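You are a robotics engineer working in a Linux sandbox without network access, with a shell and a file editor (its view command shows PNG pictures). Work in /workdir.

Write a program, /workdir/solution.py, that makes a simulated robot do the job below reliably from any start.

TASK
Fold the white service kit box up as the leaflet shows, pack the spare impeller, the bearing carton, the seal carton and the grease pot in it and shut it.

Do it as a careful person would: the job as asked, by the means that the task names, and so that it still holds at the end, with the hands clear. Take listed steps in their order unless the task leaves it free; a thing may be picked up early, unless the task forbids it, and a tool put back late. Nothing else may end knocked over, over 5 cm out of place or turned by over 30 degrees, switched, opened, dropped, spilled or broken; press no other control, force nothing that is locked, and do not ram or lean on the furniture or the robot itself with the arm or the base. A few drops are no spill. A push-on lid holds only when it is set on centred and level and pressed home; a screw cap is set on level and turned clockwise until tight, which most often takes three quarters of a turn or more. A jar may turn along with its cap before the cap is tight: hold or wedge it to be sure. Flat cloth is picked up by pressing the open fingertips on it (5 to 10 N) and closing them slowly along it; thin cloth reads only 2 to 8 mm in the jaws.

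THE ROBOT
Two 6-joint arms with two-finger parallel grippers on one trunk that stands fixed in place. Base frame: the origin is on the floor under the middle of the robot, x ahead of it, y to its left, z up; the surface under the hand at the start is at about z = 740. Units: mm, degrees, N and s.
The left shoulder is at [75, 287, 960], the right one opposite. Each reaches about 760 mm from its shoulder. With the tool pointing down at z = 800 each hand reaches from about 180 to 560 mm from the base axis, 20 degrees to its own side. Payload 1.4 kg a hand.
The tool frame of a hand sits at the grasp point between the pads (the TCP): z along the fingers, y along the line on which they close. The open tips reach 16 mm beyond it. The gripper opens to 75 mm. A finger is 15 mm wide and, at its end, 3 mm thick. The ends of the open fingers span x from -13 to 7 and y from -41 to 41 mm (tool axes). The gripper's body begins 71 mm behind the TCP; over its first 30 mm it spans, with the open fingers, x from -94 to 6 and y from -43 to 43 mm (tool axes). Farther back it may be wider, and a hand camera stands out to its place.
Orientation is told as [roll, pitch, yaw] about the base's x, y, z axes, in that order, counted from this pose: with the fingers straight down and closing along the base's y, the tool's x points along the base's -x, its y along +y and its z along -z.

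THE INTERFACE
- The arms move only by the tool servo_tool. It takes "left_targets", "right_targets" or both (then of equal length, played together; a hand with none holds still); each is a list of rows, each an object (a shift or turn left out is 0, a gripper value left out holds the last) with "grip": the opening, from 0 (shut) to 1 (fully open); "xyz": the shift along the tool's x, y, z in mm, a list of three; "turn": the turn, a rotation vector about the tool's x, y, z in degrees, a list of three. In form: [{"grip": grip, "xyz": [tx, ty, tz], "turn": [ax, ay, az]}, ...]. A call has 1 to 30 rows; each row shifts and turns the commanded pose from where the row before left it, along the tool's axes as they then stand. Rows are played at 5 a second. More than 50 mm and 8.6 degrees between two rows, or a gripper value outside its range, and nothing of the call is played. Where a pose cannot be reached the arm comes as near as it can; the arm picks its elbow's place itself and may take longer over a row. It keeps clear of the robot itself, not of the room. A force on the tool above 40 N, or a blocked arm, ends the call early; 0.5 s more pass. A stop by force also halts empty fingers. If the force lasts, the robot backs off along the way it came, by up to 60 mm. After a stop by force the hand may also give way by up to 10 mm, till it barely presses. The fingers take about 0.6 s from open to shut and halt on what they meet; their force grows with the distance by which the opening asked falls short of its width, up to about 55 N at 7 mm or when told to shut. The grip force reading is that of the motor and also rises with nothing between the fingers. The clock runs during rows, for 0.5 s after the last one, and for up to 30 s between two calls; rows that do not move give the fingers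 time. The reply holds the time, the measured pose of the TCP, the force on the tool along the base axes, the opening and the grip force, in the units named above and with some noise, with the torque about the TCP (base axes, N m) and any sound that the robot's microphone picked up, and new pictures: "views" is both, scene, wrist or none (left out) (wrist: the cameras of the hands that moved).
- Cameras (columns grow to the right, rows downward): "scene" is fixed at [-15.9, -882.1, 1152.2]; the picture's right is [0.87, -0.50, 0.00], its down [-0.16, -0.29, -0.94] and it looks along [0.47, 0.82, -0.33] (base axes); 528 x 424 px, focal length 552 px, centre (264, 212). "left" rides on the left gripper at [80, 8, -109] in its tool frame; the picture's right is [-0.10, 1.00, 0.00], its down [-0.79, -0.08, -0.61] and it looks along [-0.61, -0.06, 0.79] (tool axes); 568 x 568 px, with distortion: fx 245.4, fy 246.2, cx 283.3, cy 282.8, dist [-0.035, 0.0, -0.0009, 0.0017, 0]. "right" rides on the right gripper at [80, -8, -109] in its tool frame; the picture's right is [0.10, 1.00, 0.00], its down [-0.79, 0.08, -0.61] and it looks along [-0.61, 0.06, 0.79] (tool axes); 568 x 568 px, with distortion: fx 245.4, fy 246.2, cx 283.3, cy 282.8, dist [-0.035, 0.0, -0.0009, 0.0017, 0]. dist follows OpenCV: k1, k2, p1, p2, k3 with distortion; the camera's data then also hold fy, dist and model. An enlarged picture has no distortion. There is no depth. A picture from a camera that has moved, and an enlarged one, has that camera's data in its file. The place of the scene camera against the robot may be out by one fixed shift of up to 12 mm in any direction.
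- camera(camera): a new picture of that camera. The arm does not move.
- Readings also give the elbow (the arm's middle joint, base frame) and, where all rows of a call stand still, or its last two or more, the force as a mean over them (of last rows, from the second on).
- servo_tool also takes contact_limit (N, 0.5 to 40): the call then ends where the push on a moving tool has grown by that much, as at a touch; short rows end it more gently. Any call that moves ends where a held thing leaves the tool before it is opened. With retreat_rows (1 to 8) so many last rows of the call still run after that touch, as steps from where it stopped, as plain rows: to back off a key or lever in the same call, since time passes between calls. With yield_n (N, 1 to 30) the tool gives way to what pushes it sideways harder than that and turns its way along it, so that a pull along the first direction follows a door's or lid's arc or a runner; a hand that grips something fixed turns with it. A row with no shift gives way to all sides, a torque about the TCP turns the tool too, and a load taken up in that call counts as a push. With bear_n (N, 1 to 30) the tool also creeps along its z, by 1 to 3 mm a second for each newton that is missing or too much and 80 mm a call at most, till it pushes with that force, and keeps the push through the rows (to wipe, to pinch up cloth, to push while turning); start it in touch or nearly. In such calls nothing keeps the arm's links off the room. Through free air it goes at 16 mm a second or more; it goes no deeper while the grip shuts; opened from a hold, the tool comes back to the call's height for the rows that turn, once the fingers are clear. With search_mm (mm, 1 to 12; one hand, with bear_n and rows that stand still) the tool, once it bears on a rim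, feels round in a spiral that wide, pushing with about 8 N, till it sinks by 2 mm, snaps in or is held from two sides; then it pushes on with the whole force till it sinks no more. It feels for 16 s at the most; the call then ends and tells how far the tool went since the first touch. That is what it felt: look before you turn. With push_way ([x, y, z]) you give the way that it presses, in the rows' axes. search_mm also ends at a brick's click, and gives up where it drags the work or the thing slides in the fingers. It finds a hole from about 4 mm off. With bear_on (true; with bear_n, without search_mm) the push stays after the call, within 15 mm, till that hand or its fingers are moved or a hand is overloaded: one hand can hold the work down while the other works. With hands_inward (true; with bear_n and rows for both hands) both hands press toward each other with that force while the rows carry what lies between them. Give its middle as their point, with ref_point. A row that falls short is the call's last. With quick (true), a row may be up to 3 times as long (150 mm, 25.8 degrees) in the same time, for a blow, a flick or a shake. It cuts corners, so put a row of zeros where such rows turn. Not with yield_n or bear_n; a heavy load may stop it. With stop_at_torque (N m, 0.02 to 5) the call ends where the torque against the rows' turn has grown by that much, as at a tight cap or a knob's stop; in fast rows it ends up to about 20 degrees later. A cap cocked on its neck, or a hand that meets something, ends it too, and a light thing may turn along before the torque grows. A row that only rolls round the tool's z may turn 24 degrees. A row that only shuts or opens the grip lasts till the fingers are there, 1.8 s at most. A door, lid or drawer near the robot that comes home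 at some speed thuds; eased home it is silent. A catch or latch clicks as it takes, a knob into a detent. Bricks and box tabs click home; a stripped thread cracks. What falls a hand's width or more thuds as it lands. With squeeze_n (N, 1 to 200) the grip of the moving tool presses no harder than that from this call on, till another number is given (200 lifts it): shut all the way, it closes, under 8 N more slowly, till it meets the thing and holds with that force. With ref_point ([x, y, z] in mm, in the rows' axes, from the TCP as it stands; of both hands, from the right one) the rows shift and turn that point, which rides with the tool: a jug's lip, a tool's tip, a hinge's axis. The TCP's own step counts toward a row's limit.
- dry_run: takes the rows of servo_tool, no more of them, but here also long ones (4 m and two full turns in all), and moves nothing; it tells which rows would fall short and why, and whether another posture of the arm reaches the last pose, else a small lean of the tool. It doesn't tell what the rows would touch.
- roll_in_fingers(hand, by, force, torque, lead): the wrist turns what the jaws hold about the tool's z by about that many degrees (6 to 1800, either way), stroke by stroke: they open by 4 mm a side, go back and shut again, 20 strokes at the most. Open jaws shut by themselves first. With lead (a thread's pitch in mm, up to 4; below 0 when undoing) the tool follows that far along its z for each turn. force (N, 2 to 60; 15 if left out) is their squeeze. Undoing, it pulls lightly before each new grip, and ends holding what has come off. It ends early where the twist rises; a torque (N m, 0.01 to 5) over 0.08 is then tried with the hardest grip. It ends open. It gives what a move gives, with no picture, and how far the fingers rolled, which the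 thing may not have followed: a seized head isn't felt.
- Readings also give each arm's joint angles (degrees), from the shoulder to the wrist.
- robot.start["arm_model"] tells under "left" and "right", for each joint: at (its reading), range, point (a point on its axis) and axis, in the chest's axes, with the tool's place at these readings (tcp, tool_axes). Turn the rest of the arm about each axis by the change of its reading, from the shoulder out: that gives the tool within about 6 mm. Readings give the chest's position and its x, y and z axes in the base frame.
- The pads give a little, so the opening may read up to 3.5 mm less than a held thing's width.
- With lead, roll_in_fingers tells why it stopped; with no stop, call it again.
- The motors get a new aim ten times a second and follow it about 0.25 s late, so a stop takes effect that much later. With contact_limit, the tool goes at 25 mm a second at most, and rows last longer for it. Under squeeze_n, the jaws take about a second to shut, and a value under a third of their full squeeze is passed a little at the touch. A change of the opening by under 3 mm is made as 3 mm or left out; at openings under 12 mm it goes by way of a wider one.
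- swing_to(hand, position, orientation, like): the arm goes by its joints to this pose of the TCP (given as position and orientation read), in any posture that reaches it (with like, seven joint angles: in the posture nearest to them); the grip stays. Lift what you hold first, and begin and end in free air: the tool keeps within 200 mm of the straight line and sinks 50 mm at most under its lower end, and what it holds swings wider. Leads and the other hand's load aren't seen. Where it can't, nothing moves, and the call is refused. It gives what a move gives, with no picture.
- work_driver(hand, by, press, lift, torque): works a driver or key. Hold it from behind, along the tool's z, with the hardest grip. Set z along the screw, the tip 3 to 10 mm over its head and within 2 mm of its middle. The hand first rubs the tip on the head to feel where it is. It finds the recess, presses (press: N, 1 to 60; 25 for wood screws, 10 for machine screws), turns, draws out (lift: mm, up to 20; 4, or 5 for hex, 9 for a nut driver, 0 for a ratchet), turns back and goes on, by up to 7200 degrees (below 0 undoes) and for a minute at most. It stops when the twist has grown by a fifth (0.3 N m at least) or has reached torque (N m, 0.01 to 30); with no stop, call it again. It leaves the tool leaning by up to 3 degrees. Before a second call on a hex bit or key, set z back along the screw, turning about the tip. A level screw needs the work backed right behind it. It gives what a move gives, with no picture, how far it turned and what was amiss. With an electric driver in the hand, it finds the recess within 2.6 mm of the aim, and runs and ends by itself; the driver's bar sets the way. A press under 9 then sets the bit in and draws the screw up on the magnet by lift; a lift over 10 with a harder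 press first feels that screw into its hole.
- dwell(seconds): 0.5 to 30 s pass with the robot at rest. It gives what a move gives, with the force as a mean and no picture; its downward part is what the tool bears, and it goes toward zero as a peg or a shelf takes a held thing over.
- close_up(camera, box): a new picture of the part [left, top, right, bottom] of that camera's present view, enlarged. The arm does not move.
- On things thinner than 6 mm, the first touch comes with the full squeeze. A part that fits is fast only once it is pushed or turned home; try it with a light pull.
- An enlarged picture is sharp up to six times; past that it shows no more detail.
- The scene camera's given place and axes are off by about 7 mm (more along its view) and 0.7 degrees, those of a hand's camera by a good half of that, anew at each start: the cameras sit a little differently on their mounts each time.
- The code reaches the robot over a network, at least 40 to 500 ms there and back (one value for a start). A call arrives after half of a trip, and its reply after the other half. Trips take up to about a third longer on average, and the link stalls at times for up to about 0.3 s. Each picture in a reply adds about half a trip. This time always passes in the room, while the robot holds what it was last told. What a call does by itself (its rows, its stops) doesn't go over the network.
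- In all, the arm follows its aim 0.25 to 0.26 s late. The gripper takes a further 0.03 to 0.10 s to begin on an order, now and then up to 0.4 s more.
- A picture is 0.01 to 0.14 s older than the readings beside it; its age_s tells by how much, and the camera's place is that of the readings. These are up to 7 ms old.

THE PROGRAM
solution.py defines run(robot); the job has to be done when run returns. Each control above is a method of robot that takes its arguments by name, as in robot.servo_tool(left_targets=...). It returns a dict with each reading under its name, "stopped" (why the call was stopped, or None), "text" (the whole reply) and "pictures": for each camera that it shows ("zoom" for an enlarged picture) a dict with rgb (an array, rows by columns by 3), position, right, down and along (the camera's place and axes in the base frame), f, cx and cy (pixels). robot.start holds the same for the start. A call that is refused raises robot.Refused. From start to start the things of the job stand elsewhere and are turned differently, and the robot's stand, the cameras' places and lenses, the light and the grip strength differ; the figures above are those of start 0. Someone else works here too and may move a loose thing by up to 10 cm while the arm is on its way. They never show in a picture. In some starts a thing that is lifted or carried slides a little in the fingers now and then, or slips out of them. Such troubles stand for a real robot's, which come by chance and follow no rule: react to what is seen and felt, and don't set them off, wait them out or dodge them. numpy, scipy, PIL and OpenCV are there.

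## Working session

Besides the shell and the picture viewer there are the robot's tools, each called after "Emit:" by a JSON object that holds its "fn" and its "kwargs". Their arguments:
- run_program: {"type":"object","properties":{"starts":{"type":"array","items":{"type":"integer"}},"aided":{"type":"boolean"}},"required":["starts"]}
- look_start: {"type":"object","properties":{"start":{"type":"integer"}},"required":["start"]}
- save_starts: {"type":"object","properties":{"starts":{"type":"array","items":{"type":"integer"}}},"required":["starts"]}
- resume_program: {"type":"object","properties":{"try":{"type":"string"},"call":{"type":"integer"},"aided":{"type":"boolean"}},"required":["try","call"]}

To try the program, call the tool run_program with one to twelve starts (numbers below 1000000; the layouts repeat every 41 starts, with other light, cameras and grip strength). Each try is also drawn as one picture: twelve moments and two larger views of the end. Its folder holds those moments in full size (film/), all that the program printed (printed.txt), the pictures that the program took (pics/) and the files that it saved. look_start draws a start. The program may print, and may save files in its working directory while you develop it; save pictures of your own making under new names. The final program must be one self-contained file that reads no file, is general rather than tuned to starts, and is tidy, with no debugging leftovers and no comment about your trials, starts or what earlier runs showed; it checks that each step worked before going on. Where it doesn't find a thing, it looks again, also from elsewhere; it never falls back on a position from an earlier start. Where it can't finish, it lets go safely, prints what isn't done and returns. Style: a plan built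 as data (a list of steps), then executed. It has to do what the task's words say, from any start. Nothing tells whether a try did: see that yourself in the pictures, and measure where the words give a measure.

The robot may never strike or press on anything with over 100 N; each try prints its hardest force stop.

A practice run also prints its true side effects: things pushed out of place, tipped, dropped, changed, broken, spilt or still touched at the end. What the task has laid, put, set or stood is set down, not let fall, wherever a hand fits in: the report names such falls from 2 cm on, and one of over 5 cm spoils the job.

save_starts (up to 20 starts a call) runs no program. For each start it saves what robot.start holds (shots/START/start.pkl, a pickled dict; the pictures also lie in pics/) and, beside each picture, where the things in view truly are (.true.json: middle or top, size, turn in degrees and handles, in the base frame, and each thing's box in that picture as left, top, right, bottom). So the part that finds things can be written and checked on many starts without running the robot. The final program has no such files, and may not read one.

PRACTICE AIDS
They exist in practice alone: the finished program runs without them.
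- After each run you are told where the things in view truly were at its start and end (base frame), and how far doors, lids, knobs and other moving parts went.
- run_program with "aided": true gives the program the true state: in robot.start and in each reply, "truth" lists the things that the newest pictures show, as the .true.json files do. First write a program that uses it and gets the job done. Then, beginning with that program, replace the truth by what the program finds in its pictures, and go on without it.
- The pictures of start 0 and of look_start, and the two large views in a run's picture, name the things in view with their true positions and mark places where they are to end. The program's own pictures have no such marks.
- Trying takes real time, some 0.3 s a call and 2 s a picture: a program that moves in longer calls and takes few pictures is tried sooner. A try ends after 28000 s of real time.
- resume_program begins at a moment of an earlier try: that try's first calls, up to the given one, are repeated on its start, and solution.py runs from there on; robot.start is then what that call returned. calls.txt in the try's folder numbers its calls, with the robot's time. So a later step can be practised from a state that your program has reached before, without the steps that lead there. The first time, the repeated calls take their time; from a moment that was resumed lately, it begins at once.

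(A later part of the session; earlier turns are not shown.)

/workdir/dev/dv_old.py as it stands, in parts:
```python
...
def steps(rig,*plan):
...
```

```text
truly, parts that move: white service kit box left front ear turns from 90 (shut) to 0 (open) degrees: -0 at the start, -21.6 to 155.8 on the way, 89.6 at the end; white service kit box left back ear turns from 90 (shut) to 0 (open) degrees: 0 at the start, -21.6 to 154.7 on the way, 89.7 at the end; white service kit box inner wall turns from 90 (shut) to 0 (open) degrees: -0 at the start, -0 to 113.4 on the way, 94 at the end; white service kit box wall top turns from 90 (shut) to 0 (open) degrees: -0 at the start, -0.2 to 97.9 on the way, 85.1 at the end; white service kit box front wall turns from 90 (shut) to 0 (open) degrees: -0 at the start, -0.2 to 92 on the way, 89.5 at the end; white service kit box left lid wing turns from 90 (shut) to 0 (open) degrees: 0 at the start, 0 to 0.3 on the way, 0.2 at the end; white service kit box left side turns from 90 (shut) to 0 (open) degrees: 0 at the start, -0.1 to 144 on the way, 91.5 at the end; white service kit box back wall turns from 90 (shut) to 0 (open) degrees: -0 at the start, -0.6 to 58.7 on the way, 21.8 at the end

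start 9: the program ran to its end; ended at 1076 s after 574 calls; force stops 0; side effects: sk box right dust is still touched; picture: runs/080_start9/film.png
truly, at the start (base frame, mm): white service kit box middle [279.0, 80.0, 741.0], turned 161.0 degrees; spare impeller middle [522.0, 451.0, 749.0], turned 126.0 degrees; white service kit box inside top [279.0, 78.0, 743.0], turned 161.0 degrees; bearing carton middle [294.0, 429.0, 748.0], turned 76.0 degrees; seal carton middle [505.0, -390.0, 749.0], turned -115.0 degrees; grease pot middle [458.0, -271.0, 749.0], turned -111.0 degrees; white service kit box wall top middle [326.0, 213.0, 741.0], turned to -0.0 degrees (shut 90.0, open 0.0); white service kit box inner wall middle [335.0, 240.0, 741.0], turned to -0.0 degrees (shut 90.0, open 0.0); white service kit box front wall middle [316.0, 186.0, 741.0], turned to -0.0 degrees (shut 90.0, open 0.0); white service kit box left front ear middle [431.0, 146.0, 741.0], turned to -0.0 degrees (shut 90.0, open 0.0); white service kit box left side middle [394.0, 40.0, 741.0], turned to 0.0 degrees (shut 90.0, open 0.0); white service kit box back wall middle [242.0, -26.0, 741.0], turned to -0.0 degrees (shut 90.0, open 0.0); white service kit box right front ear middle [201.0, 226.0, 741.0], turned to -0.0 degrees (shut 90.0, open 0.0); white service kit box lid middle [207.0, -127.0, 741.0], turned to -0.0 degrees (shut 90.0, open 0.0); white service kit box left back ear middle [358.0, -66.0, 741.0], turned to 0.0 degrees (shut 90.0, open 0.0); white service kit box left lid wing middle [311.0, -167.0, 741.0], turned to 0.0 degrees (shut 90.0, open 0.0)
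truly, at the end (base frame, mm): white service kit box middle [369.0, 10.0, 746.0], turned 162.0 degrees; spare impeller middle [522.0, 451.0, 749.0], turned 126.0 degrees; white service kit box inside top [369.0, 9.0, 747.0], turned 162.0 degrees; bearing carton middle [294.0, 429.0, 748.0], turned 76.0 degrees; seal carton middle [450.0, -479.0, 749.0], turned -121.0 degrees; grease pot middle [355.0, -454.0, 749.0], turned 68.0 degrees; white service kit box lid flap middle [275.0, -288.0, 806.0], turned to 0.1 degrees (shut 90.0, open 0.0); white service kit box lid middle [305.0, -193.0, 779.0], turned to -1.8 degrees (shut 90.0, open 0.0); white service kit box left lid wing middle [411.0, -230.0, 780.0], turned to 0.9 degrees (shut 90.0, open 0.0); white service kit box right lid wing middle [197.0, -163.0, 780.0], turned to 0.1 degrees (shut 90.0, open 0.0); white service kit box right front ear middle [331.0, 109.0, 774.0], turned to 89.6 degrees (shut 90.0, open 0.0); white service kit box wall top middle [394.0, 88.0, 801.0], turned to 83.9 degrees (shut 90.0, open 0.0); white service kit box front wall middle [395.0, 92.0, 775.0], turned to 89.5 degrees (shut 90.0, open 0.0); white service kit box inner wall middle [393.0, 85.0, 776.0], turned to 95.2 degrees (shut 90.0, open 0.0); white service kit box back wall middle [336.0, -95.0, 749.0], turned to 20.1 degrees (shut 90.0, open 0.0); white service kit box left back ear middle [408.0, -91.0, 767.0], turned to 89.2 degrees (shut 90.0, open 0.0)
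truly, parts that move: white service kit box wall top turns from 90 (shut) to 0 (open) degrees: -0 at the start, -0.1 to 97.8 on the way, 83.9 at the end; white service kit box inner wall turns from 90 (shut) to 0 (open) degrees: -0 at the start, -0 to 111.7 on the way, 95.2 at the end; white service kit box front wall turns from 90 (shut) to 0 (open) degrees: -0 at the start, -0.1 to 92 on the way, 89.5 at the end; white service kit box left front ear turns from 90 (shut) to 0 (open) degrees: -0 at the start, -12.8 to 154.3 on the way, 89.6 at the end; white service kit box left side turns from 90 (shut) to 0 (open) degrees: 0 at the start, -0.1 to 140.7 on the way, 90.4 at the end; white service kit box back wall turns from 90 (shut) to 0 (open) degrees: -0 at the start, -0.9 to 58.6 on the way, 20.1 at the end; white service kit box right front ear turns from 90 (shut) to 0 (open) degrees: -0 at the start, -16.7 to 155.3 on the way, 89.6 at the end; white service kit box lid turns from 90 (shut) to 0 (open) degrees: -0 at the start, -1.8 to 0.2 on the way, -1.8 at the end

start 13: the program ran to its end; ended at 723 s after 330 calls; force stops 0; side effects: none; picture: runs/080_start13/film.png
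truly, at the start (base frame, mm): white service kit box middle [442.0, -117.0, 741.0], turned 173.0 degrees; spare impeller middle [489.0, 325.0, 749.0], turned -179.0 degrees; white service kit box inside top [442.0, -118.0, 743.0], turned 173.0 degrees; bearing carton middle [645.0, 295.0, 748.0], turned -127.0 degrees; seal carton middle [534.0, -567.0, 749.0], turned 35.0 degrees; grease pot middle [685.0, -310.0, 749.0], turned -161.0 degrees; white service kit box right front ear middle [334.0, 9.0, 741.0], turned to -0.0 degrees (shut 90.0, open 0.0); white service kit box inner wall middle [461.0, 52.0, 741.0], turned to -0.0 degrees (shut 90.0, open 0.0); white service kit box wall top middle [458.0, 24.0, 741.0], turned to -0.0 degrees (shut 90.0, open 0.0); white service kit box right back ear middle [308.0, -213.0, 741.0], turned to 0.0 degrees (shut 90.0, open 0.0); white service kit box front wall middle [455.0, -5.0, 741.0], turned to -0.0 degrees (shut 90.0, open 0.0); white service kit box right lid wing middle [305.0, -325.0, 741.0], turned to 0.0 degrees (shut 90.0, open 0.0); white service kit box back wall middle [429.0, -228.0, 741.0], turned to -0.0 degrees (shut 90.0, open 0.0); white service kit box right side middle [320.0, -102.0, 741.0], turned to 0.0 degrees (shut 90.0, open 0.0); white service kit box lid middle [416.0, -334.0, 741.0], turned to 0.0 degrees (shut 90.0, open 0.0); white service kit box lid flap middle [404.0, -436.0, 741.0], turned to 0.0 degrees (shut 90.0, open 0.0)
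truly, at the end (base frame, mm): white service kit box middle [387.0, 27.0, 742.0], turned 179.0 degrees; spare impeller middle [489.0, 325.0, 749.0], turned -179.0 degrees; white service kit box inside top [387.0, 25.0, 743.0], turned 179.0 degrees; bearing carton middle [645.0, 295.0, 748.0], turned -127.0 degrees; seal carton middle [534.0, -567.0, 749.0], turned 35.0 degrees; grease pot middle [685.0, -310.0, 749.0], turned -161.0 degrees; white service kit box lid flap middle [380.0, -295.0, 742.0], turned to 0.2 degrees (shut 90.0, open 0.0); white service kit box right lid wing middle [271.0, -193.0, 742.0], turned to 0.1 degrees (shut 90.0, open 0.0); white service kit box right front ear middle [290.0, 142.0, 767.0], turned to -0.7 degrees (shut 90.0, open 0.0); white service kit box lid middle [382.0, -192.0, 741.0], turned to 0.0 degrees (shut 90.0, open 0.0); white service kit box inner wall middle [391.0, 197.0, 742.0], turned to -0.0 degrees (shut 90.0, open 0.0); white service kit box wall top middle [390.0, 168.0, 742.0], turned to 0.4 degrees (shut 90.0, open 0.0); white service kit box right back ear middle [285.0, -82.0, 767.0], turned to -0.7 degrees (shut 90.0, open 0.0); white service kit box front wall middle [390.0, 139.0, 742.0], turned to -0.0 degrees (shut 90.0, open 0.0); white service kit box left lid wing middle [494.0, -198.0, 742.0], turned to 0.3 degrees (shut 90.0, open 0.0); white service kit box back wall middle [385.0, -85.0, 742.0], turned to -0.0 degrees (shut 90.0, open 0.0)
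truly, parts that move: white service kit box right front ear turns from 90 (shut) to 0 (open) degrees: -0 at the start, -12 to 0.3 on the way, -0.7 at the end; white service kit box inner wall turns from 90 (shut) to 0 (open) degrees: -0 at the start, -0 to -0 on the way, -0 at the end; white service kit box wall top turns from 90 (shut) to 0 (open) degrees: -0 at the start, -0 to 0.5 on the way, 0.4 at the end; white service kit box right back ear turns from 90 (shut) to 0 (open) degrees: 0 at the start, -12 to 0.1 on the way, -0.7 at the end; white service kit box front wall turns from 90 (shut) to 0 (open) degrees: -0 at the start, -0.1 to 0.1 on the way, -0 at the end; white service kit box right lid wing turns from 90 (shut) to 0 (open) degrees: 0 at the start, 0 to 0.1 on the way, 0.1 at the end; white service kit box back wall turns from 90 (shut) to 0 (open) degrees: -0 at the start, -0.3 to 0.3 on the way, -0 at the end; white service kit box right side turns from 90 (shut) to 0 (open) degrees: 0 at the start, 0 to 140.4 on the way, 82.9 at the end

start 17: the program ran to its end; ended at 1308 s after 647 calls; force stops 0; side effects: none; picture: runs/080_start17/film.png
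truly, at the start (base frame, mm): white service kit box middle [495.0, 155.0, 741.0], turned 165.0 degrees; spare impeller middle [669.0, 476.0, 749.0], turned -169.0 degrees; white service kit box inside top [495.0, 154.0, 743.0], turned 165.0 degrees; bearing carton middle [459.0, 466.0, 748.0], turned 136.0 degrees; seal carton middle [783.0, -175.0, 749.0], turned -128.0 degrees; grease pot middle [405.0, -334.0, 749.0], turned 105.0 degrees; white service kit box right lid wing middle [329.0, -30.0, 741.0], turned to 0.0 degrees (shut 90.0, open 0.0); white service kit box lid flap middle [411.0, -155.0, 741.0], turned to 0.0 degrees (shut 90.0, open 0.0); white service kit box lid middle [438.0, -56.0, 741.0], turned to 0.0 degrees (shut 90.0, open 0.0); white service kit box right back ear middle [348.0, 79.0, 741.0], turned to 0.0 degrees (shut 90.0, open 0.0); white service kit box back wall middle [466.0, 47.0, 741.0], turned to -0.0 degrees (shut 90.0, open 0.0); white service kit box right side middle [377.0, 187.0, 741.0], turned to 0.0 degrees (shut 90.0, open 0.0); white service kit box right front ear middle [407.0, 296.0, 741.0], turned to -0.0 degrees (shut 90.0, open 0.0); white service kit box left lid wing middle [545.0, -89.0, 741.0], turned to 0.0 degrees (shut 90.0, open 0.0); white service kit box left back ear middle [584.0, 16.0, 741.0], turned to 0.0 degrees (shut 90.0, open 0.0); white service kit box front wall middle [524.0, 264.0, 741.0], turned to -0.0 degrees (shut 90.0, open 0.0)
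truly, at the end (base frame, mm): white service kit box middle [387.0, 16.0, 741.0], turned -175.0 degrees; spare impeller middle [421.0, 48.0, 752.0], turned 47.0 degrees; white service kit box inside top [387.0, 14.0, 743.0], turned -175.0 degrees; bearing carton middle [334.0, 46.0, 751.0], turned 5.0 degrees; seal carton middle [783.0, -175.0, 749.0], turned -128.0 degrees; grease pot middle [362.0, -455.0, 749.0], turned -45.0 degrees; white service kit box lid flap middle [399.0, -121.0, 953.0], turned to 55.0 degrees (shut 90.0, open 0.0); white service kit box right lid wing middle [304.0, -110.0, 865.0], turned to 87.1 degrees (shut 90.0, open 0.0); white service kit box lid middle [399.0, -121.0, 858.0], turned to 33.7 degrees (shut 90.0, open 0.0); white service kit box wall top middle [379.0, 99.0, 793.0], turned to 84.0 degrees (shut 90.0, open 0.0); white service kit box front wall middle [379.0, 103.0, 767.0], turned to 89.5 degrees (shut 90.0, open 0.0); white service kit box left lid wing middle [489.0, -94.0, 865.0], turned to 88.0 degrees (shut 90.0, open 0.0); white service kit box inner wall middle [380.0, 96.0, 768.0], turned to 95.1 degrees (shut 90.0, open 0.0); white service kit box right back ear middle [326.0, -73.0, 768.0], turned to 89.8 degrees (shut 90.0, open 0.0); white service kit box back wall middle [396.0, -88.0, 760.0], turned to 45.6 degrees (shut 90.0, open 0.0); white service kit box right side middle [290.0, 8.0, 767.0], turned to 88.6 degrees (shut 90.0, open 0.0)
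truly, parts that move: white service kit box right lid wing turns from 90 (shut) to 0 (open) degrees: 0 at the start, 0 to 149.2 on the way, 87.1 at the end; white service kit box lid flap turns from 90 (shut) to 0 (open) degrees: 0 at the start, -14.2 to 96.2 on the way, 55 at the end; white service kit box lid turns from 90 (shut) to 0 (open) degrees: 0 at the start, -0.6 to 72.9 on the way, 33.7 at the end; white service kit box right back ear turns from 90 (shut) to 0 (open) degrees: 0 at the start, -20.7 to 154.5 on the way, 89.8 at the end; white service kit box back wall turns from 90 (shut) to 0 (open) degrees: -0 at the start, -4 to 90.5 on the way, 45.6 at the end; white service kit box right side turns from 90 (shut) to 0 (open) degrees: 0 at the start, 0 to 143.6 on the way, 88.6 at the end; white service kit box right front ear turns from 90 (shut) to 0 (open) degrees: -0 at the start, -20.7 to 154.5 on the way, 90 at the end; white service kit box left lid wing turns from 90 (shut) to 0 (open) degrees: 0 at the start, 0 to 150.8 on the way, 88 at the end

start 19: the program ran to its end; ended at 1090 s after 472 calls; force stops 0; side effects: none; picture: runs/080_start19/film.png
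truly, at the start (base frame, mm): white service kit box middle [507.0, 74.0, 741.0], turned -171.0 degrees; spare impeller middle [546.0, 373.0, 749.0], turned -80.0 degrees; white service kit box inside top [507.0, 73.0, 743.0], turned -171.0 degrees; bearing carton middle [683.0, 306.0, 748.0], turned 131.0 degrees; seal carton middle [603.0, -396.0, 749.0], turned 13.0 degrees; grease pot middle [607.0, -314.0, 749.0], turned 91.0 degrees; white service kit box inner wall middle [481.0, 242.0, 741.0], turned to -0.0 degrees (shut 90.0, open 0.0); white service kit box lid flap middle [557.0, -244.0, 741.0], turned to 0.0 degrees (shut 90.0, open 0.0); white service kit box right lid wing middle [432.0, -163.0, 741.0], turned to 0.0 degrees (shut 90.0, open 0.0); white service kit box wall top middle [485.0, 214.0, 741.0], turned to -0.0 degrees (shut 90.0, open 0.0); white service kit box right front ear middle [369.0, 166.0, 741.0], turned to -0.0 degrees (shut 90.0, open 0.0); white service kit box front wall middle [490.0, 185.0, 741.0], turned to -0.0 degrees (shut 90.0, open 0.0)
truly, at the end (base frame, mm): white service kit box middle [411.0, 23.0, 741.0], turned 164.0 degrees; spare impeller middle [546.0, 373.0, 749.0], turned -80.0 degrees; white service kit box inside top [411.0, 21.0, 743.0], turned 164.0 degrees; bearing carton middle [399.0, 444.0, 748.0], turned 61.0 degrees; seal carton middle [603.0, -396.0, 749.0], turned 13.0 degrees; grease pot middle [393.0, -471.0, 749.0], turned 60.0 degrees; white service kit box lid flap middle [330.0, -270.0, 832.0], turned to 0.2 degrees (shut 90.0, open 0.0); white service kit box lid middle [355.0, -178.0, 793.0], turned to -0.6 degrees (shut 90.0, open 0.0); white service kit box right lid wing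 middle [247.0, -152.0, 794.0], turned to 0.1 degrees (shut 90.0, open 0.0); white service kit box left lid wing middle [462.0, -211.0, 794.0], turned to 1.1 degrees (shut 90.0, open 0.0); white service kit box right front ear middle [369.0, 121.0, 767.0], turned to 89.6 degrees (shut 90.0, open 0.0); white service kit box wall top middle [434.0, 103.0, 793.0], turned to 87.1 degrees (shut 90.0, open 0.0); white service kit box back wall middle [382.0, -83.0, 752.0], turned to 23.0 degrees (shut 90.0, open 0.0); white service kit box front wall middle [434.0, 107.0, 767.0], turned to 89.4 degrees (shut 90.0, open 0.0); white service kit box inner wall middle [433.0, 100.0, 768.0], turned to 92.1 degrees (shut 90.0, open 0.0); white service kit box right side middle [318.0, 49.0, 767.0], turned to 89.8 degrees (shut 90.0, open 0.0)
truly, parts that move: white service kit box inner wall turns from 90 (shut) to 0 (open) degrees: -0 at the start, -0 to 113.1 on the way, 92.1 at the end; white service kit box lid flap turns from 90 (shut) to 0 (open) degrees: 0 at the start, 0 to 0.2 on the way, 0.2 at the end; white service kit box right lid wing turns from 90 (shut) to 0 (open) degrees: 0 at the start, 0 to 0.2 on the way, 0.1 at the end; white service kit box wall top turns from 90 (shut) to 0 (open) degrees: -0 at the start, -0.1 to 97.9 on the way, 87.1 at the end; white service kit box right front ear turns from 90 (shut) to 0 (open) degrees: -0 at the start, -11.4 to 153.9 on the way, 89.6 at the end; white service kit box front wall turns from 90 (shut) to 0 (open) degrees: -0 at the start, -1.6 to 93 on the way, 89.4 at the end; white service kit box left front ear turns from 90 (shut) to 0 (open) degrees: -0 at the start, -19.6 to 154.2 on the way, 89.6 at the end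; white service kit box right side turns from 90 (shut) to 0 (open) degrees: 0 at the start, -0.1 to 140.1 on the way, 89.8 at the end

start 23: the program ran to its end; ended at 1713 s after 706 calls; force stops 1, the hardest at 40 N; side effects: none; picture: runs/080_start23/film.png
truly, at the start (base frame, mm): white service kit box middle [520.0, 30.0, 741.0], turned 4.0 degrees; spare impeller middle [552.0, 481.0, 749.0], turned -40.0 degrees; white service kit box inside top [520.0, 32.0, 743.0], turned 4.0 degrees; bearing carton middle [453.0, 406.0, 748.0], turned 2.0 degrees; seal carton middle [585.0, -280.0, 749.0], turned 177.0 degrees; grease pot middle [369.0, -182.0, 749.0], turned -167.0 degrees; white service kit box lid flap middle [497.0, 351.0, 741.0], turned to 0.0 degrees (shut 90.0, open 0.0); white service kit box left lid wing middle [393.0, 244.0, 741.0], turned to 0.0 degrees (shut 90.0, open 0.0); white service kit box left front ear middle [407.0, -91.0, 741.0], turned to -0.0 degrees (shut 90.0, open 0.0)
truly, at the end (base frame, mm): white service kit box middle [379.0, -38.0, 741.0], turned -3.0 degrees; white service kit box wall top middle [374.0, -121.0, 793.0], turned to 86.0 degrees (shut 90.0, open 0.0); white service kit box front wall middle [374.0, -125.0, 767.0], turned to 89.5 degrees (shut 90.0, open 0.0); white service kit box inner wall middle [374.0, -118.0, 768.0], turned to 93.5 degrees (shut 90.0, open 0.0); white service kit box left side middle [282.0, -33.0, 767.0], turned to 89.7 degrees (shut 90.0, open 0.0); white service kit box lid middle [379.0, -31.0, 789.0], turned to 94.7 degrees (shut 90.0, open 0.0); white service kit box left lid wing middle [286.0, -28.0, 769.0], turned to 88.3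 degrees (shut 90.0, open 0.0); white service kit box back wall middle [383.0, 50.0, 767.0], turned to 87.6 degrees (shut 90.0, open 0.0); white service kit box right side middle [475.0, -43.0, 767.0], turned to 89.7 degrees (shut 90.0, open 0.0); white service kit box right lid wing middle [471.0, -38.0, 769.0], turned to 88.0 degrees (shut 90.0, open 0.0)
truly, parts that move: white service kit box lid flap turns from 90 (shut) to 0 (open) degrees: 0 at the start, -15.6 to 99.3 on the way, 84.7 at the end; white service kit box left lid wing turns from 90 (shut) to 0 (open) degrees: 0 at the start, -0.9 to 150.8 on the way, 88.3 at the end; white service kit box left front ear turns from 90 (shut) to 0 (open) degrees: -0 at the start, -18.3 to 154.4 on the way, 89.6 at the end; white service kit box lid turns from 90 (shut) to 0 (open) degrees: 0 at the start, -1.7 to 94.7 on the way, 94.7 at the end; white service kit box left back ear turns from 90 (shut) to 0 (open) degrees: 0 at the start, -18.3 to 154.8 on the way, 89.6 at the end; white service kit box back wall turns from 90 (shut) to 0 (open) degrees: -0 at the start, -0.9 to 90.5 on the way, 87.6 at the end; white service kit box right lid wing turns from 90 (shut) to 0 (open) degrees: 0 at the start, -0.4 to 150.9 on the way, 88 at the end; white service kit box left side turns from 90 (shut) to 0 (open) degrees: 0 at the start, 0 to 142.7 on the way, 89.7 at the end

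start 27: the program ran to its end; ended at 1370 s after 688 calls; force stops 0; side effects: none; picture: runs/080_start27/film.png
truly, at the start (base frame, mm): white service kit box middle [363.0, -40.0, 741.0], turned 149.0 degrees; spare impeller middle [333.0, 351.0, 749.0], turned 171.0 degrees; white service kit box inside top [363.0, -41.0, 743.0], turned 149.0 degrees; bearing carton middle [326.0, 264.0, 748.0], turned -76.0 degrees; seal carton middle [560.0, -447.0, 749.0], turned -130.0 degrees; grease pot middle [546.0, -217.0, 749.0], turned 90.0 degrees; white service kit box right front ear middle [316.0, 119.0, 741.0], turned to -0.0 degrees (shut 90.0, open 0.0); white service kit box right side middle [259.0, 23.0, 741.0], turned to 0.0 degrees (shut 90.0, open 0.0); white service kit box front wall middle [421.0, 57.0, 741.0], turned to -0.0 degrees (shut 90.0, open 0.0); white service kit box wall top middle [436.0, 81.0, 741.0], turned to -0.0 degrees (shut 90.0, open 0.0); white service kit box left back ear middle [411.0, -198.0, 741.0], turned to 0.0 degrees (shut 90.0, open 0.0); white service kit box back wall middle [306.0, -136.0, 741.0], turned to -0.0 degrees (shut 90.0, open 0.0); white service kit box left lid wing middle [345.0, -288.0, 741.0], turned to 0.0 degrees (shut 90.0, open 0.0); white service kit box inner wall middle [450.0, 106.0, 741.0], turned to -0.0 degrees (shut 90.0, open 0.0); white service kit box lid middle [251.0, -228.0, 741.0], turned to 0.0 degrees (shut 90.0, open 0.0); white service kit box left side middle [468.0, -102.0, 741.0], turned to 0.0 degrees (shut 90.0, open 0.0)
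truly, at the end (base frame, mm): white service kit box middle [405.0, -5.0, 741.0], turned -175.0 degrees; spare impeller middle [333.0, 351.0, 749.0], turned 171.0 degrees; white service kit box inside top [405.0, -6.0, 743.0], turned -175.0 degrees; bearing carton middle [365.0, 464.0, 748.0], turned 91.0 degrees; seal carton middle [560.0, -447.0, 749.0], turned -130.0 degrees; grease pot middle [360.0, -501.0, 749.0], turned 88.0 degrees; white service kit box right lid wing middle [314.0, -237.0, 742.0], turned to 0.3 degrees (shut 90.0, open 0.0); white service kit box lid flap middle [435.0, -325.0, 742.0], turned to 0.1 degrees (shut 90.0, open 0.0); white service kit box inner wall middle [389.0, 164.0, 742.0], turned to -0.0 degrees (shut 90.0, open 0.0); white service kit box lid middle [425.0, -223.0, 741.0], turned to -0.0 degrees (shut 90.0, open 0.0); white service kit box wall top middle [392.0, 136.0, 742.0], turned to 0.8 degrees (shut 90.0, open 0.0); white service kit box right back ear middle [294.0, -127.0, 746.0], turned to 0.0 degrees (shut 90.0, open 0.0); white service kit box right front ear middle [273.0, 96.0, 746.0], turned to 0.0 degrees (shut 90.0, open 0.0); white service kit box front wall middle [394.0, 107.0, 742.0], turned to 0.1 degrees (shut 90.0, open 0.0); white service kit box back wall middle [415.0, -117.0, 741.0], turned to 0.0 degrees (shut 90.0, open 0.0); white service kit box left lid wing middle [537.0, -216.0, 742.0], turned to 0.3 degrees (shut 90.0, open 0.0)
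truly, parts that move: white service kit box right front ear turns from 90 (shut) to 0 (open) degrees: -0 at the start, -0 to 0.1 on the way, 0 at the end; white service kit box right side turns from 90 (shut) to 0 (open) degrees: 0 at the start, 0 to 31.8 on the way, 10.3 at the end; white service kit box front wall turns from 90 (shut) to 0 (open) degrees: -0 at the start, -0.1 to 0.5 on the way, 0.1 at the end; white service kit box wall top turns from 90 (shut) to 0 (open) degrees: -0 at the start, -0 to 1 on the way, 0.8 at the end; white service kit box left back ear turns from 90 (shut) to 0 (open) degrees: 0 at the start, 0 to 0.3 on the way, 0.3 at the end; white service kit box back wall turns from 90 (shut) to 0 (open) degrees: -0 at the start, -0.2 to 0.1 on the way, 0 at the end; white service kit box left lid wing turns from 90 (shut) to 0 (open) degrees: 0 at the start, 0 to 0.4 on the way, 0.3 at the end; white service kit box inner wall turns from 90 (shut) to 0 (open) degrees: -0 at the start, -0 to -0 on the way, -0 at the end

start 29: the program ran to its end; ended at 1786 s after 885 calls; force stops 1, the hardest at 40 N; side effects: none; picture: runs/080_start29/film.png
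truly, at the start (base frame, mm): white service kit box middle [434.0, 29.0, 741.0], turned 15.0 degrees; spare impeller middle [613.0, 423.0, 749.0], turned 30.0 degrees; white service kit box inside top [434.0, 30.0, 743.0], turned 15.0 degrees; bearing carton middle [308.0, 416.0, 748.0], turned -77.0 degrees; seal carton middle [618.0, -248.0, 749.0], turned 130.0 degrees; grease pot middle [429.0, -305.0, 749.0], turned -33.0 degrees; white service kit box left front ear middle [345.0, -112.0, 741.0], turned to -0.0 degrees (shut 90.0, open 0.0); white service kit box left side middle [316.0, -3.0, 741.0], turned to 0.0 degrees (shut 90.0, open 0.0); white service kit box left lid wing middle [269.0, 215.0, 741.0], turned to 0.0 degrees (shut 90.0, open 0.0); white service kit box left back ear middle [287.0, 105.0, 741.0], turned to 0.0 degrees (shut 90.0, open 0.0); white service kit box front wall middle [463.0, -80.0, 741.0], turned to -0.0 degrees (shut 90.0, open 0.0); white service kit box wall top middle [471.0, -108.0, 741.0], turned to -0.0 degrees (shut 90.0, open 0.0); white service kit box inner wall middle [478.0, -135.0, 741.0], turned to -0.0 degrees (shut 90.0, open 0.0); white service kit box lid middle [377.0, 240.0, 741.0], turned to 0.0 degrees (shut 90.0, open 0.0); white service kit box back wall middle [405.0, 137.0, 741.0], turned to -0.0 degrees (shut 90.0, open 0.0); white service kit box lid flap middle [351.0, 339.0, 741.0], turned to 0.0 degrees (shut 90.0, open 0.0)
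truly, at the end (base frame, mm): white service kit box middle [385.0, -32.0, 741.0], turned -8.0 degrees; white service kit box wall top middle [373.0, -115.0, 793.0], turned to 82.7 degrees (shut 90.0, open 0.0); white service kit box front wall middle [373.0, -118.0, 767.0], turned to 89.5 degrees (shut 90.0, open 0.0); white service kit box inner wall middle [374.0, -111.0, 768.0], turned to 96.4 degrees (shut 90.0, open 0.0); white service kit box lid middle [386.0, -25.0, 789.0], turned to 94.7 degrees (shut 90.0, open 0.0); white service kit box back wall middle [396.0, 55.0, 767.0], turned to 87.6 degrees (shut 90.0, open 0.0); white service kit box left side middle [289.0, -19.0, 767.0], turned to 90.6 degrees (shut 90.0, open 0.0); white service kit box left lid wing middle [293.0, -15.0, 769.0], turned to 88.1 degrees (shut 90.0, open 0.0); white service kit box right side middle [480.0, -45.0, 767.0], turned to 89.8 degrees (shut 90.0, open 0.0); white service kit box right lid wing middle [477.0, -40.0, 769.0], turned to 88.0 degrees (shut 90.0, open 0.0)
truly, parts that move: white service kit box left front ear turns from 90 (shut) to 0 (open) degrees: -0 at the start, -26.2 to 154.6 on the way, 89.6 at the end; white service kit box left side turns from 90 (shut) to 0 (open) degrees: 0 at the start, 0 to 145.7 on the way, 90.6 at the end; white service kit box left lid wing turns from 90 (shut) to 0 (open) degrees: 0 at the start, 0 to 149.9 on the way, 88.1 at the end; white service kit box left back ear turns from 90 (shut) to 0 (open) degrees: 0 at the start, -26.2 to 154.7 on the way, 89.5 at the end; white service kit box front wall turns from 90 (shut) to 0 (open) degrees: -0 at the start, -0.1 to 91.1 on the way, 89.5 at the end; white service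 kit box wall top turns from 90 (shut) to 0 (open) degrees: -0 at the start, -0.1 to 97.2 on the way, 82.7 at the end; white service kit box inner wall turns from 90 (shut) to 0 (open) degrees: -0 at the start, -0 to 110.8 on the way, 96.4 at the end; white service kit box lid turns from 90 (shut) to 0 (open) degrees: 0 at the start, -0.6 to 94.7 on the way, 94.7 at the end

start 35: the program ran to its end; ended at 2502 s after 1337 calls; force stops 0; side effects: none; picture: runs/080_start35/film.png
truly, at the start (base frame, mm): white service kit box middle [405.0, 153.0, 741.0], turned 142.0 degrees; spare impeller middle [560.0, 427.0, 749.0], turned -67.0 degrees; white service kit box inside top [404.0, 152.0, 743.0], turned 142.0 degrees; bearing carton middle [447.0, 399.0, 748.0], turned 102.0 degrees; seal carton middle [352.0, -220.0, 749.0], turned -28.0 degrees; grease pot middle [513.0, -141.0, 749.0], turned -132.0 degrees; white service kit box lid middle [271.0, -21.0, 741.0], turned to -0.0 degrees (shut 90.0, open 0.0); white service kit box lid flap middle [208.0, -102.0, 741.0], turned to 0.0 degrees (shut 90.0, open 0.0); white service kit box left lid wing middle [357.0, -92.0, 741.0], turned to 0.0 degrees (shut 90.0, open 0.0); white service kit box right lid wing middle [180.0, 45.0, 741.0], turned to 0.0 degrees (shut 90.0, open 0.0); white service kit box back wall middle [336.0, 64.0, 741.0], turned to -0.0 degrees (shut 90.0, open 0.0); white service kit box left back ear middle [433.0, -10.0, 741.0], turned to 0.0 degrees (shut 90.0, open 0.0); white service kit box right back ear middle [240.0, 139.0, 741.0], turned to 0.0 degrees (shut 90.0, open 0.0); white service kit box left side middle [501.0, 78.0, 741.0], turned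 to 0.0 degrees (shut 90.0, open 0.0); white service kit box right side middle [308.0, 227.0, 741.0], turned to 0.0 degrees (shut 90.0, open 0.0); white service kit box right front ear middle [377.0, 316.0, 741.0], turned to -0.0 degrees (shut 90.0, open 0.0)
truly, at the end (base frame, mm): white service kit box middle [368.0, 7.0, 741.0], turned 163.0 degrees; spare impeller middle [560.0, 427.0, 749.0], turned -67.0 degrees; white service kit box inside top [367.0, 6.0, 743.0], turned 163.0 degrees; bearing carton middle [321.0, 468.0, 748.0], turned 90.0 degrees; seal carton middle [359.0, -446.0, 749.0], turned 31.0 degrees; white service kit box lid flap middle [277.0, -284.0, 828.0], turned to 0.1 degrees (shut 90.0, open 0.0); white service kit box lid middle [305.0, -193.0, 791.0], turned to -1.1 degrees (shut 90.0, open 0.0); white service kit box left lid wing middle [411.0, -229.0, 792.0], turned to 0.8 degrees (shut 90.0, open 0.0); white service kit box right lid wing middle [198.0, -163.0, 792.0], turned to 0.2 degrees (shut 90.0, open 0.0); white service kit box right front ear middle [328.0, 107.0, 767.0], turned to 89.6 degrees (shut 90.0, open 0.0); white service kit box wall top middle [392.0, 87.0, 793.0], turned to 79.1 degrees (shut 90.0, open 0.0); white service kit box back wall middle [335.0, -98.0, 751.0], turned to 22.4 degrees (shut 90.0, open 0.0); white service kit box left back ear middle [407.0, -92.0, 766.0], turned to 89.1 degrees (shut 90.0, open 0.0); white service kit box front wall middle [393.0, 90.0, 767.0], turned to 89.6 degrees (shut 90.0, open 0.0); white service kit box right back ear middle [278.0, -52.0, 767.0], turned to 89.6 degrees (shut 90.0, open 0.0); white service kit box inner wall middle [391.0, 84.0, 769.0], turned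 to 99.9 degrees (shut 90.0, open 0.0)
truly, parts that move: white service kit box lid turns from 90 (shut) to 0 (open) degrees: -0 at the start, -1.3 to 5.8 on the way, -1.1 at the end; white service kit box lid flap turns from 90 (shut) to 0 (open) degrees: 0 at the start, 0 to 0.3 on the way, 0.1 at the end; white service kit box left lid wing turns from 90 (shut) to 0 (open) degrees: 0 at the start, 0 to 1.4 on the way, 0.8 at the end; white service kit box right lid wing turns from 90 (shut) to 0 (open) degrees: 0 at the start, 0 to 0.3 on the way, 0.2 at the end; white service kit box back wall turns from 90 (shut) to 0 (open) degrees: -0 at the start, -0.4 to 57.8 on the way, 22.4 at the end; white service kit box left back ear turns from 90 (shut) to 0 (open) degrees: 0 at the start, -10.1 to 153.7 on the way, 89.1 at the end; white service kit box right back ear turns from 90 (shut) to 0 (open) degrees: 0 at the start, -3.2 to 154.8 on the way, 89.6 at the end; white service kit box left side turns from 90 (shut) to 0 (open) degrees: 0 at the start, 0 to 139.4 on the way, 91.5 at the end

start 38: the program ran to its end; ended at 1589 s after 800 calls; force stops 0; side effects: none; picture: runs/080_start38/film.png
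truly, at the start (base frame, mm): white service kit box middle [391.0, -161.0, 741.0], turned -11.0 degrees; spare impeller middle [382.0, 307.0, 749.0], turned -11.0 degrees; white service kit box inside top [391.0, -159.0, 743.0], turned -11.0 degrees; bearing carton middle [282.0, 250.0, 748.0], turned 175.0 degrees; seal carton middle [412.0, -440.0, 749.0], turned 104.0 degrees; grease pot middle [544.0, -425.0, 749.0], turned 136.0 degrees; white service kit box left lid wing middle [326.0, 79.0, 741.0], turned to 0.0 degrees (shut 90.0, open 0.0); white service kit box left back ear middle [294.0, -27.0, 741.0], turned to 0.0 degrees (shut 90.0, open 0.0); white service kit box lid middle [435.0, 54.0, 741.0], turned to 0.0 degrees (shut 90.0, open 0.0); white service kit box back wall middle [413.0, -51.0, 741.0], turned to -0.0 degrees (shut 90.0, open 0.0); white service kit box left side middle [271.0, -137.0, 741.0], turned to 0.0 degrees (shut 90.0, open 0.0); white service kit box lid flap middle [455.0, 154.0, 741.0], turned to 0.0 degrees (shut 90.0, open 0.0); white service kit box inner wall middle [357.0, -327.0, 741.0], turned to -0.0 degrees (shut 90.0, open 0.0); white service kit box wall top middle [363.0, -299.0, 741.0], turned to -0.0 degrees (shut 90.0, open 0.0); white service kit box right lid wing middle [545.0, 35.0, 741.0], turned to 0.0 degrees (shut 90.0, open 0.0); white service kit box front wall middle [369.0, -271.0, 741.0], turned to -0.0 degrees (shut 90.0, open 0.0)
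truly, at the end (base frame, mm): white service kit box middle [392.0, -32.0, 741.0], turned -3.0 degrees; white service kit box wall top middle [388.0, -116.0, 793.0], turned to 87.0 degrees (shut 90.0, open 0.0); white service kit box front wall middle [388.0, -119.0, 767.0], turned to 89.4 degrees (shut 90.0, open 0.0); white service kit box inner wall middle [388.0, -112.0, 768.0], turned to 92.2 degrees (shut 90.0, open 0.0); white service kit box lid flap middle [389.0, -107.0, 765.0], turned to 85.1 degrees (shut 90.0, open 0.0); white service kit box left back ear middle [329.0, 54.0, 767.0], turned to 89.5 degrees (shut 90.0, open 0.0); white service kit box left side middle [296.0, -28.0, 767.0], turned to 90.0 degrees (shut 90.0, open 0.0); white service kit box back wall middle [397.0, 55.0, 767.0], turned to 87.6 degrees (shut 90.0, open 0.0); white service kit box left lid wing middle [300.0, -23.0, 769.0], turned to 88.0 degrees (shut 90.0, open 0.0); white service kit box lid middle [393.0, -25.0, 789.0], turned to 94.7 degrees (shut 90.0, open 0.0); white service kit box right side middle [488.0, -37.0, 767.0], turned to 91.2 degrees (shut 90.0, open 0.0); white service kit box right lid wing middle [485.0, -33.0, 769.0], turned to 88.3 degrees (shut 90.0, open 0.0)
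truly, parts that move: white service kit box left lid wing turns from 90 (shut) to 0 (open) degrees: 0 at the start, 0 to 149.7 on the way, 88 at the end; white service kit box left back ear turns from 90 (shut) to 0 (open) degrees: 0 at the start, -18.5 to 155.4 on the way, 89.5 at the end; white service kit box lid turns from 90 (shut) to 0 (open) degrees: 0 at the start, -1.2 to 94.7 on the way, 94.7 at the end; white service kit box back wall turns from 90 (shut) to 0 (open) degrees: -0 at the start, -0.7 to 90.5 on the way, 87.6 at the end; white service kit box left side turns from 90 (shut) to 0 (open) degrees: 0 at the start, 0 to 142.9 on the way, 90 at the end; white service kit box lid flap turns from 90 (shut) to 0 (open) degrees: 0 at the start, -15.4 to 97.6 on the way, 85.1 at the end; white service kit box inner wall turns from 90 (shut) to 0 (open) degrees: -0 at the start, -0.1 to 113 on the way, 92.2 at the end; white service kit box wall top turns from 90 (shut) to 0 (open) degrees: -0 at the start, -0.4 to 97.2 on the way, 87 at the end
```

```bash
cd /workdir; cat > dev/tr <<'EOF'
#!/usr/bin/env python3
"""compact per-step digest of a run's logs: tr RUN [width]"""
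import sys,glob,re,itertools
W=int(sys.argv[2]) if len(sys.argv)>2 else 420
for d in sorted(glob.glob('/workdir/runs/'+sys.argv[1]+'*')):
    print('==',d.split('/')[-1]); steps=[['survey',[],0]]
    for l in open(d+'/log.txt'):
        w=l.split()
        if not w: continue
        if w[0]=='STEP': steps.append([w[1]+' '+' '.join(w[2:]).replace('the ',''),[],0])
        elif w[0]=='SAYS': steps[-1][1].append(w[1]+':'+l.split(': ',1)[-1].strip().replace('the ','')[:34]); steps[-1][2]+=9
        elif w[0] in('FAILED','CRASH') or 'Error' in w[0]: steps[-1][1].append(l.strip()[:6 if w[0]=='FAILED' else 90]); steps[-1][2]+=9
        elif w[0]=='ODD' and 'left the tool' not in l: steps[-1][1].append('ODD'+w[1]+' '+' '.join(w[2:])[:40]); steps[-1][2]+=9
        elif w[0]=='SEEN':
            a=[x for x in w[4:] if '=' in x and (not re.match(r'[RL][FB]E',x) or 'ear' in steps[-1][0])]
            if a: steps[-1][1].append(w[1]+'['+' '.join(a[:4])+']'); steps[-1][2]+=1
    for n,ev,bad in steps:
        if bad>2:
            out=[]
            for k,g in itertools.groupby(ev,key=lambda e:re.sub(r'^\d+','',e)): g=list(g); out.append(g[0]+(f'x{len(g)}' if len(g)>1 else ''))
            s=' '.join(out); print(' #'+n+':',s if len(s)<W else s[:W*2//3]+' … '+s[-W//3:])
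EOF
chmod +x dev/tr; dev/tr 080 330
```

```text
== 080_start1
 #29 lift left side: 92:box is not where it was 100[LS=0] ODD104 None ['left hand out of reach, approache 104:a move fell short ODD105 None ['left hand out of reach, approache ODD106 None ['left hand out of reach, approache 115[LS=0]x7 FAILED
== 080_start13
 #123 lift left side: 135:arms can't do that together where  139[LS=0/18] 139:no free way for left arm
 #142 fold left side up: 152:right arm can't reach [536. -15. 7 161[LS=1] 184:left arm can't reach [520.  85. 76 189[LS=0/85] 189:no free way for left arm
 #193 fold left front ear in: 194:no free way for left arm 199[LBE=0/-4 LFE=0/92 LS=0/85] 199:no free way for left arm
 #202 fold right front ear in: 203:no free way for left arm 207[LBE=0/-4 LFE=0/92 LS=-0/85 RFE=-1/92] 207:no free way for left arm
 #210 fold left back ear in: 219:card is not flat in fingers 227[LBE=0 LFE=0/104 LS=-0 RFE=-1/87] 239[LFE=0/103 RFE=-1/88] 249:card is not flat in fingers 258[LBE=0 LFE=0/103 LS=0 RFE=-1/88] 268:card is not flat in fingers 277[LBE=0 LFE=0/103 LS=-0  … E=0 LFE=0/103 LS=0 RFE=-1/87] 313[LBE=0 LFE=0/103 LS=-0 RFE=-1/87] 330[LBE=-0 LFE=0/103 LS=0 RFE=-1/87] FAILED
== 080_start17
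 #397 fold left wing in: 419[WT=87/82] 419:box can't be made out 427[BW=47 FL=1 LID=40 LW=1] 449[BW=48 FL=-1/1 LID=36 LW=88/86]
 #599 pack seal carton: 599:seal carton can't be reachedx6 FAILED
== 080_start19
 #154 fold left side up: ODD171 None ['left hand out of reach, approache 171:a move fell short 181[LS=51/56] 193[LS=50/56] 223[LS=85]
 #425 fold back wall up: 425:there is no place for box at which 432[BW=23 LID=-1 WT=87/80] 432:there is no place for box at which 440[BW=23 LID=-1 WT=87/81] 440:there is no place for box at which 448[BW=23 LID=-1 WT=87/81] 448:there is no place  … x at which 464[BW=23 LID=-1 WT=87/82] 464:there is no place for box at which 472[BW=23 LID=-1 WT=87/82] FAILED
== 080_start23
 #314 roll front wall into its slots: ODD322 stopped in row 5 (right hand): the force 322:stopped in row 5 (right hand): for 333[FW=15 IW=0 LS=85 RS=85] 367[FW=89/92 IW=90/94 LS=90 RS=90]
 #367 lift back wall: 379[WT=89/84] 409[BW=21/0 LID=-1 WT=89/84] 409:box can't be made out 414:box is not where it was 432[BW=20/17 LID=-2 WT=89/84]
== 080_start27
 #33 lift right side: 161[RS=0] 179[RS=6] 209[RS=9]
 #209 fold right side up: 281:arms can't do that together where  288[RS=9] 360:arms can't do that together where  368[RS=9] 440:arms can't do that together where  448[RS=9] 520:arms can't do that together where  528[RS=9] 632[RS=10]x2 FAILED
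== 080_start29
 #33 lift left side: 109[LS=0] ODD120 stopped in row 6 (right hand): the force 120:stopped in row 6 (right hand): for 130[LS=0] 148[LS=11]
 #220 fold right side up: ODD235 None ['left hand out of reach, approache 235:a move fell short 245[RS=44] 287[RS=84]
 #287 fold right front ear in: 317[RFE=80 RS=81] 335[RFE=85 RS=81]x2 383[RFE=85 RS=82] 401[RFE=90 RS=84]
 #598 fold right wing in: 620[IW=95/90] 627:box is not where it was 635[BW=46 FL=1/-2 IW=95/90 LID=39] 657[BW=47 FL=-1 IW=95/90 LID=38]
== 080_start3
== 080_start35
 #34 lift right side: 132[RS=3] 162[RS=4] 192[RS=3] 210[RS=4] 240[RS=5] 270[RS=6] 300[RS=10]
 #516 lift front wall: 538[FW=1 IW=-0 WT=-0] 560[FW=0 IW=0 WT=0/3] 587[FW=16 IW=0 WT=-0/2]
 #658 fold back wall up: 680[IW=100/86 WT=79/85]x4 758[IW=100/87 WT=79/85] 775[IW=100/87 WT=79/84] 775:arms can't do that together where  782[BW=22/26 IW=100/87 LID=-1/-6 WT=79/84] 799[IW=100/87 WT=79/84]x6 884:arms can't do that together where  … 245[IW=100/88 WT=79/83]x6 1330:arms can't do that together where  1337[BW=22 IW=100/88 LID=-1 WT=79/83] FAILED
== 080_start38
 #32 lift left side: 111[LS=1] 141[LS=4] 171[LS=10]
 #438 fold back wall up: 450[IW=99/86 WT=80/85]x3 486[IW=99/86 WT=80/84] 498[IW=99/87]x2 532[BW=48 IW=95/87 LID=37]
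 #532 fold right wing in: 554[IW=96/87] 554:box can't be made out 561[BW=46 FL=1/6 IW=96/87 LID=36] 593[BW=48 FL=-4/-1 IW=96/87 LID=34]
== 080_start4
 #182 fold right side up: ODD211 None ['left hand out of reach, approache 211:a move fell short 221[RS=23] 251[RS=81]
 #458 fold back wall up: 458:there is no place for box at which 464[BW=23/48 LID=-1/42] 464:no free way for left arm
 #468 fold right wing in: 492[BW=22/30 LID=-1/81] 492:box can't be made out 501[BW=22/-15 FL=0 LID=-1/-21 RW=1/-20] 501:there is no place for box at which 507[BW=22/-15 FL=0 LID=-1/-21 RW=1/88] 507:no free way for left arm
 #511 fold left wing in: 511:there is no place for box at which 528[BW=22/92 FL=0 LID=-1/49 LW=0] 528:there is no place for box at which 537[BW=22/-8 FL=0 LID=-1/41 LW=0] 537:there is no place for box at which 556[BW=22/93 FL=0 LID=-1/51 LW=0/-9 … =0/-5 LID=-1/49 LW=0/-9] 584:there is no place for box at which 593[BW=22/-9 FL=0/73 LID=-1/47 LW=0/-9] FAILED
== 080_start9
 #140 lift left side: 152:stopped in row 5 (right hand): hel 162[LS=0] 184:stopped in row 18 (right hand): he 195[LS=9]
 #413 lift back wall: 455[BW=20/0 LID=-1] 455:box can't be made out 460:box is not where it was 478[BW=20/0 LID=-2] 478:box can't be made out 483:box is not where it was 501[BW=20/0 LID=-2] 501:box can't be made out 506:box is not where it wa … -2] 548:box can't be made out 553:box is not where it was 571[BW=20/0 LID=-2] 571:box can't be made out FAILED
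```

```bash
cd /workdir
cat dev/seg; dev/seg 080_start13 123 190 | cut -c1-170
```

```text
#!/bin/bash
# usage: seg RUN_startN from to [width]
awk -v a=$2 -v b=$3 '{n=($1+0>0)?$1+0:(($2+0>0)?$2+0:n)} n>=a&&n<=b' /workdir/runs/$1/log.txt | grep -v -E "^[0-9]+ travel .*w75/0$" | sed -E 's/^([0-9]+) ([a-z_<>]{2})[a-z_<>]* /\1\2 /; s/ r-?[01],-?[01],-?[01] / /g' | cut -c1-${4:-130}
SEEN 123 t276 s0.98 RBE=-1 RFE=-1 RS=83 @443,41,179 d-9,5,1
STEP 123 lift the left side
  choose ('right', (96.5, -30, 1, -30))
127tr r@101,-15,67 e4,-5,-3 F-2,-2,-1 w30/0
129ca r@96,-28,33 e0,2,-3 F-2,-1,-0 w30/0
130pi r@93,-31,35 e-4,-1,-1 F-2,-2,-0 w2/29 box446,41,742,179,0 RS=89
131ca r@163,-15,34 e-3,-1,-2 F2,1,1 w2/30 box376,27,742,179,0
132ca r@98,-14,72 e1,-4,2 F0,2,0 w30/0 RS=83
SEEN 135 t298 s0.95 @376,27,179 d-9,4,1
SAYS 135 lift the left side: the arms can't do that together where the box lies
136le l@91,-286,264 e1,1,2 F1,0,-1 w75/0 r@87,350,262 e0,0,1 F-1,-2,1 w75/0
137le l@93,-285,266 e2,1,2 F1,1,0 w75/0
138le l@90,-323,311 e-14,-11,-3 r-3,4,0 F-1,-1,1 w75/0
139le r@87,349,264 e0,0,1 F-1,-1,1 w75/0
SEEN 139 t306 s0.95 LS=0/18 @376,27,179 d-9,4,1
SAYS 139 lift the left side: no free way for the left arm
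140le l@88,-324,311 e-1,-1,1 F0,-1,1 w75/0 r@87,349,265 e0,0,1 F-1,1,1 w75/0
141le l@88,-326,311 e0,-2,0 F-1,-1,1 w75/0
142le r@87,348,265 e0,-1,0 F1,-1,0 w75/0
STEP 142 fold the left side up
  pair ('right', ((49.7), -1, -25, (-2.0), 0), (((-6.5), (-59.9)), 225, 0.1, 0))
143tr r@-150,43,27 e8,-6,-7 F-3,-2,-1 w0/44
145tr l@-2,-60,83 e0,0,0 F0,0,-1 w0/40
146la l@-3,-60,12 e3,0,-1 F0,0,-1 w0/39
147la l@-3,-61,1 e4,-1,-2 F-1,0,-3 w0/39
148la l@-2,-59,1 e0,2,-0 F1,-1,-18 w0/39
150fo r@-149,47,-2 e9,-3,-10 F-1,-1,-2 w0/44
151fo r@-149,48,-2 e2,-2,-2 F8,0,1 w0/43
152tr r@-87,55,3 e62,5,-9 r4,-12,0 F3,3,1 w0/44 box365,30,741,175,0
SAYS 152 fold the left side up: the right arm can't reach [536. -15. 764.]
153le l@1,-64,2 e-1,-2,1 F1,0,2 w0/39 r@-74,53,2 e13,-2,-2 r0,-3,-0 F1,0,-2 w0/44
154le l@1,-63,3 e0,1,1 F2,-1,1 w14/0
155le l@2,-63,63 e-5,-1,1 F0,0,1 w14/0
156le r@-67,53,4 e7,1,2 r0,-2,-1 F2,0,-4 w14/0
157le r@-88,64,57 e-1,-5,0 F-2,0,-1 w14/0
SEEN 161 t354 s0.95 LBE=0 LFE=0 LS=1 @365,30,175 d-9,4,1
  choose ('right', (96.5, -30, 1, -30))
165tr r@102,-10,68 e6,0,-2 F1,1,-1 w30/0
167ca r@94,-28,34 e-2,2,-2 F0,-2,-1 w30/0
168pi r@92,-32,36 e-4,-2,-0 F0,-2,1 w2/30 box368,30,742,174,0 RS=89
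169ca r@104,-22,36 e1,-4,-0 F1,2,1 w2/30 box359,30,742,179,0
170ca r@98,-15,70 e2,-5,-1 F0,2,0 w30/0 RS=83
SEEN 173 t379 s0.96 @359,30,179 d-10,4,1
  pair ('left', ((-49.7), -1, 25, np.int64(-20), 0), (((-6.5), (59.9)), 135, 0.1, 0))
175tr l@-157,-50,30 e1,0,1 F-3,1,0 w0/42
LOOK 176 0.57
177tr r@-1,58,81 e1,-2,-1 F-2,-2,-0 w0/39
178la r@-2,60,8 e5,0,-5 F0,1,-0 w0/39
179la r@-4,60,1 e2,0,-2 F-1,1,-5 w0/39
180la r@-3,59,1 e1,-1,0 F0,0,-27 w0/39
182fo l@-154,-50,5 e4,0,-2 F0,1,-1 w0/42
183fo l@-139,-48,2 e11,2,3 r-1,-2,-0 F3,-1,0 w0/42
184tr l@-118,-48,18 e31,1,6 r-1,-7,-0 F2,0,1 w0/42
SAYS 184 fold the left side up: the left arm can't reach [520.  85. 760.]
185le l@-114,-48,19 e4,0,0 F5,0,2 w0/42 r@0,59,1 e-1,1,0 F-2,-2,-4 w0/39
186le l@-111,-48,18 e3,0,-1 F5,0,0 w14/0
187le r@-2,57,2 e-2,-2,1 F-2,-1,-1 w14/0
188le r@1,58,61 e-3,-1,-0 F-1,-1,1 w14/0
SEEN 189 t420 s0.96 LBE=0/-4 LFE=0/-4 LS=0/85 @358,29,179 d-4,4,1
SAYS 189 fold the left side up: no free way for the left arm
190le l@-110,-47,19 e1,0,-0 F4,0,1 w14/0 r@74,351,259 e-1,0,-0 F1,-2,-2 w75/0
```

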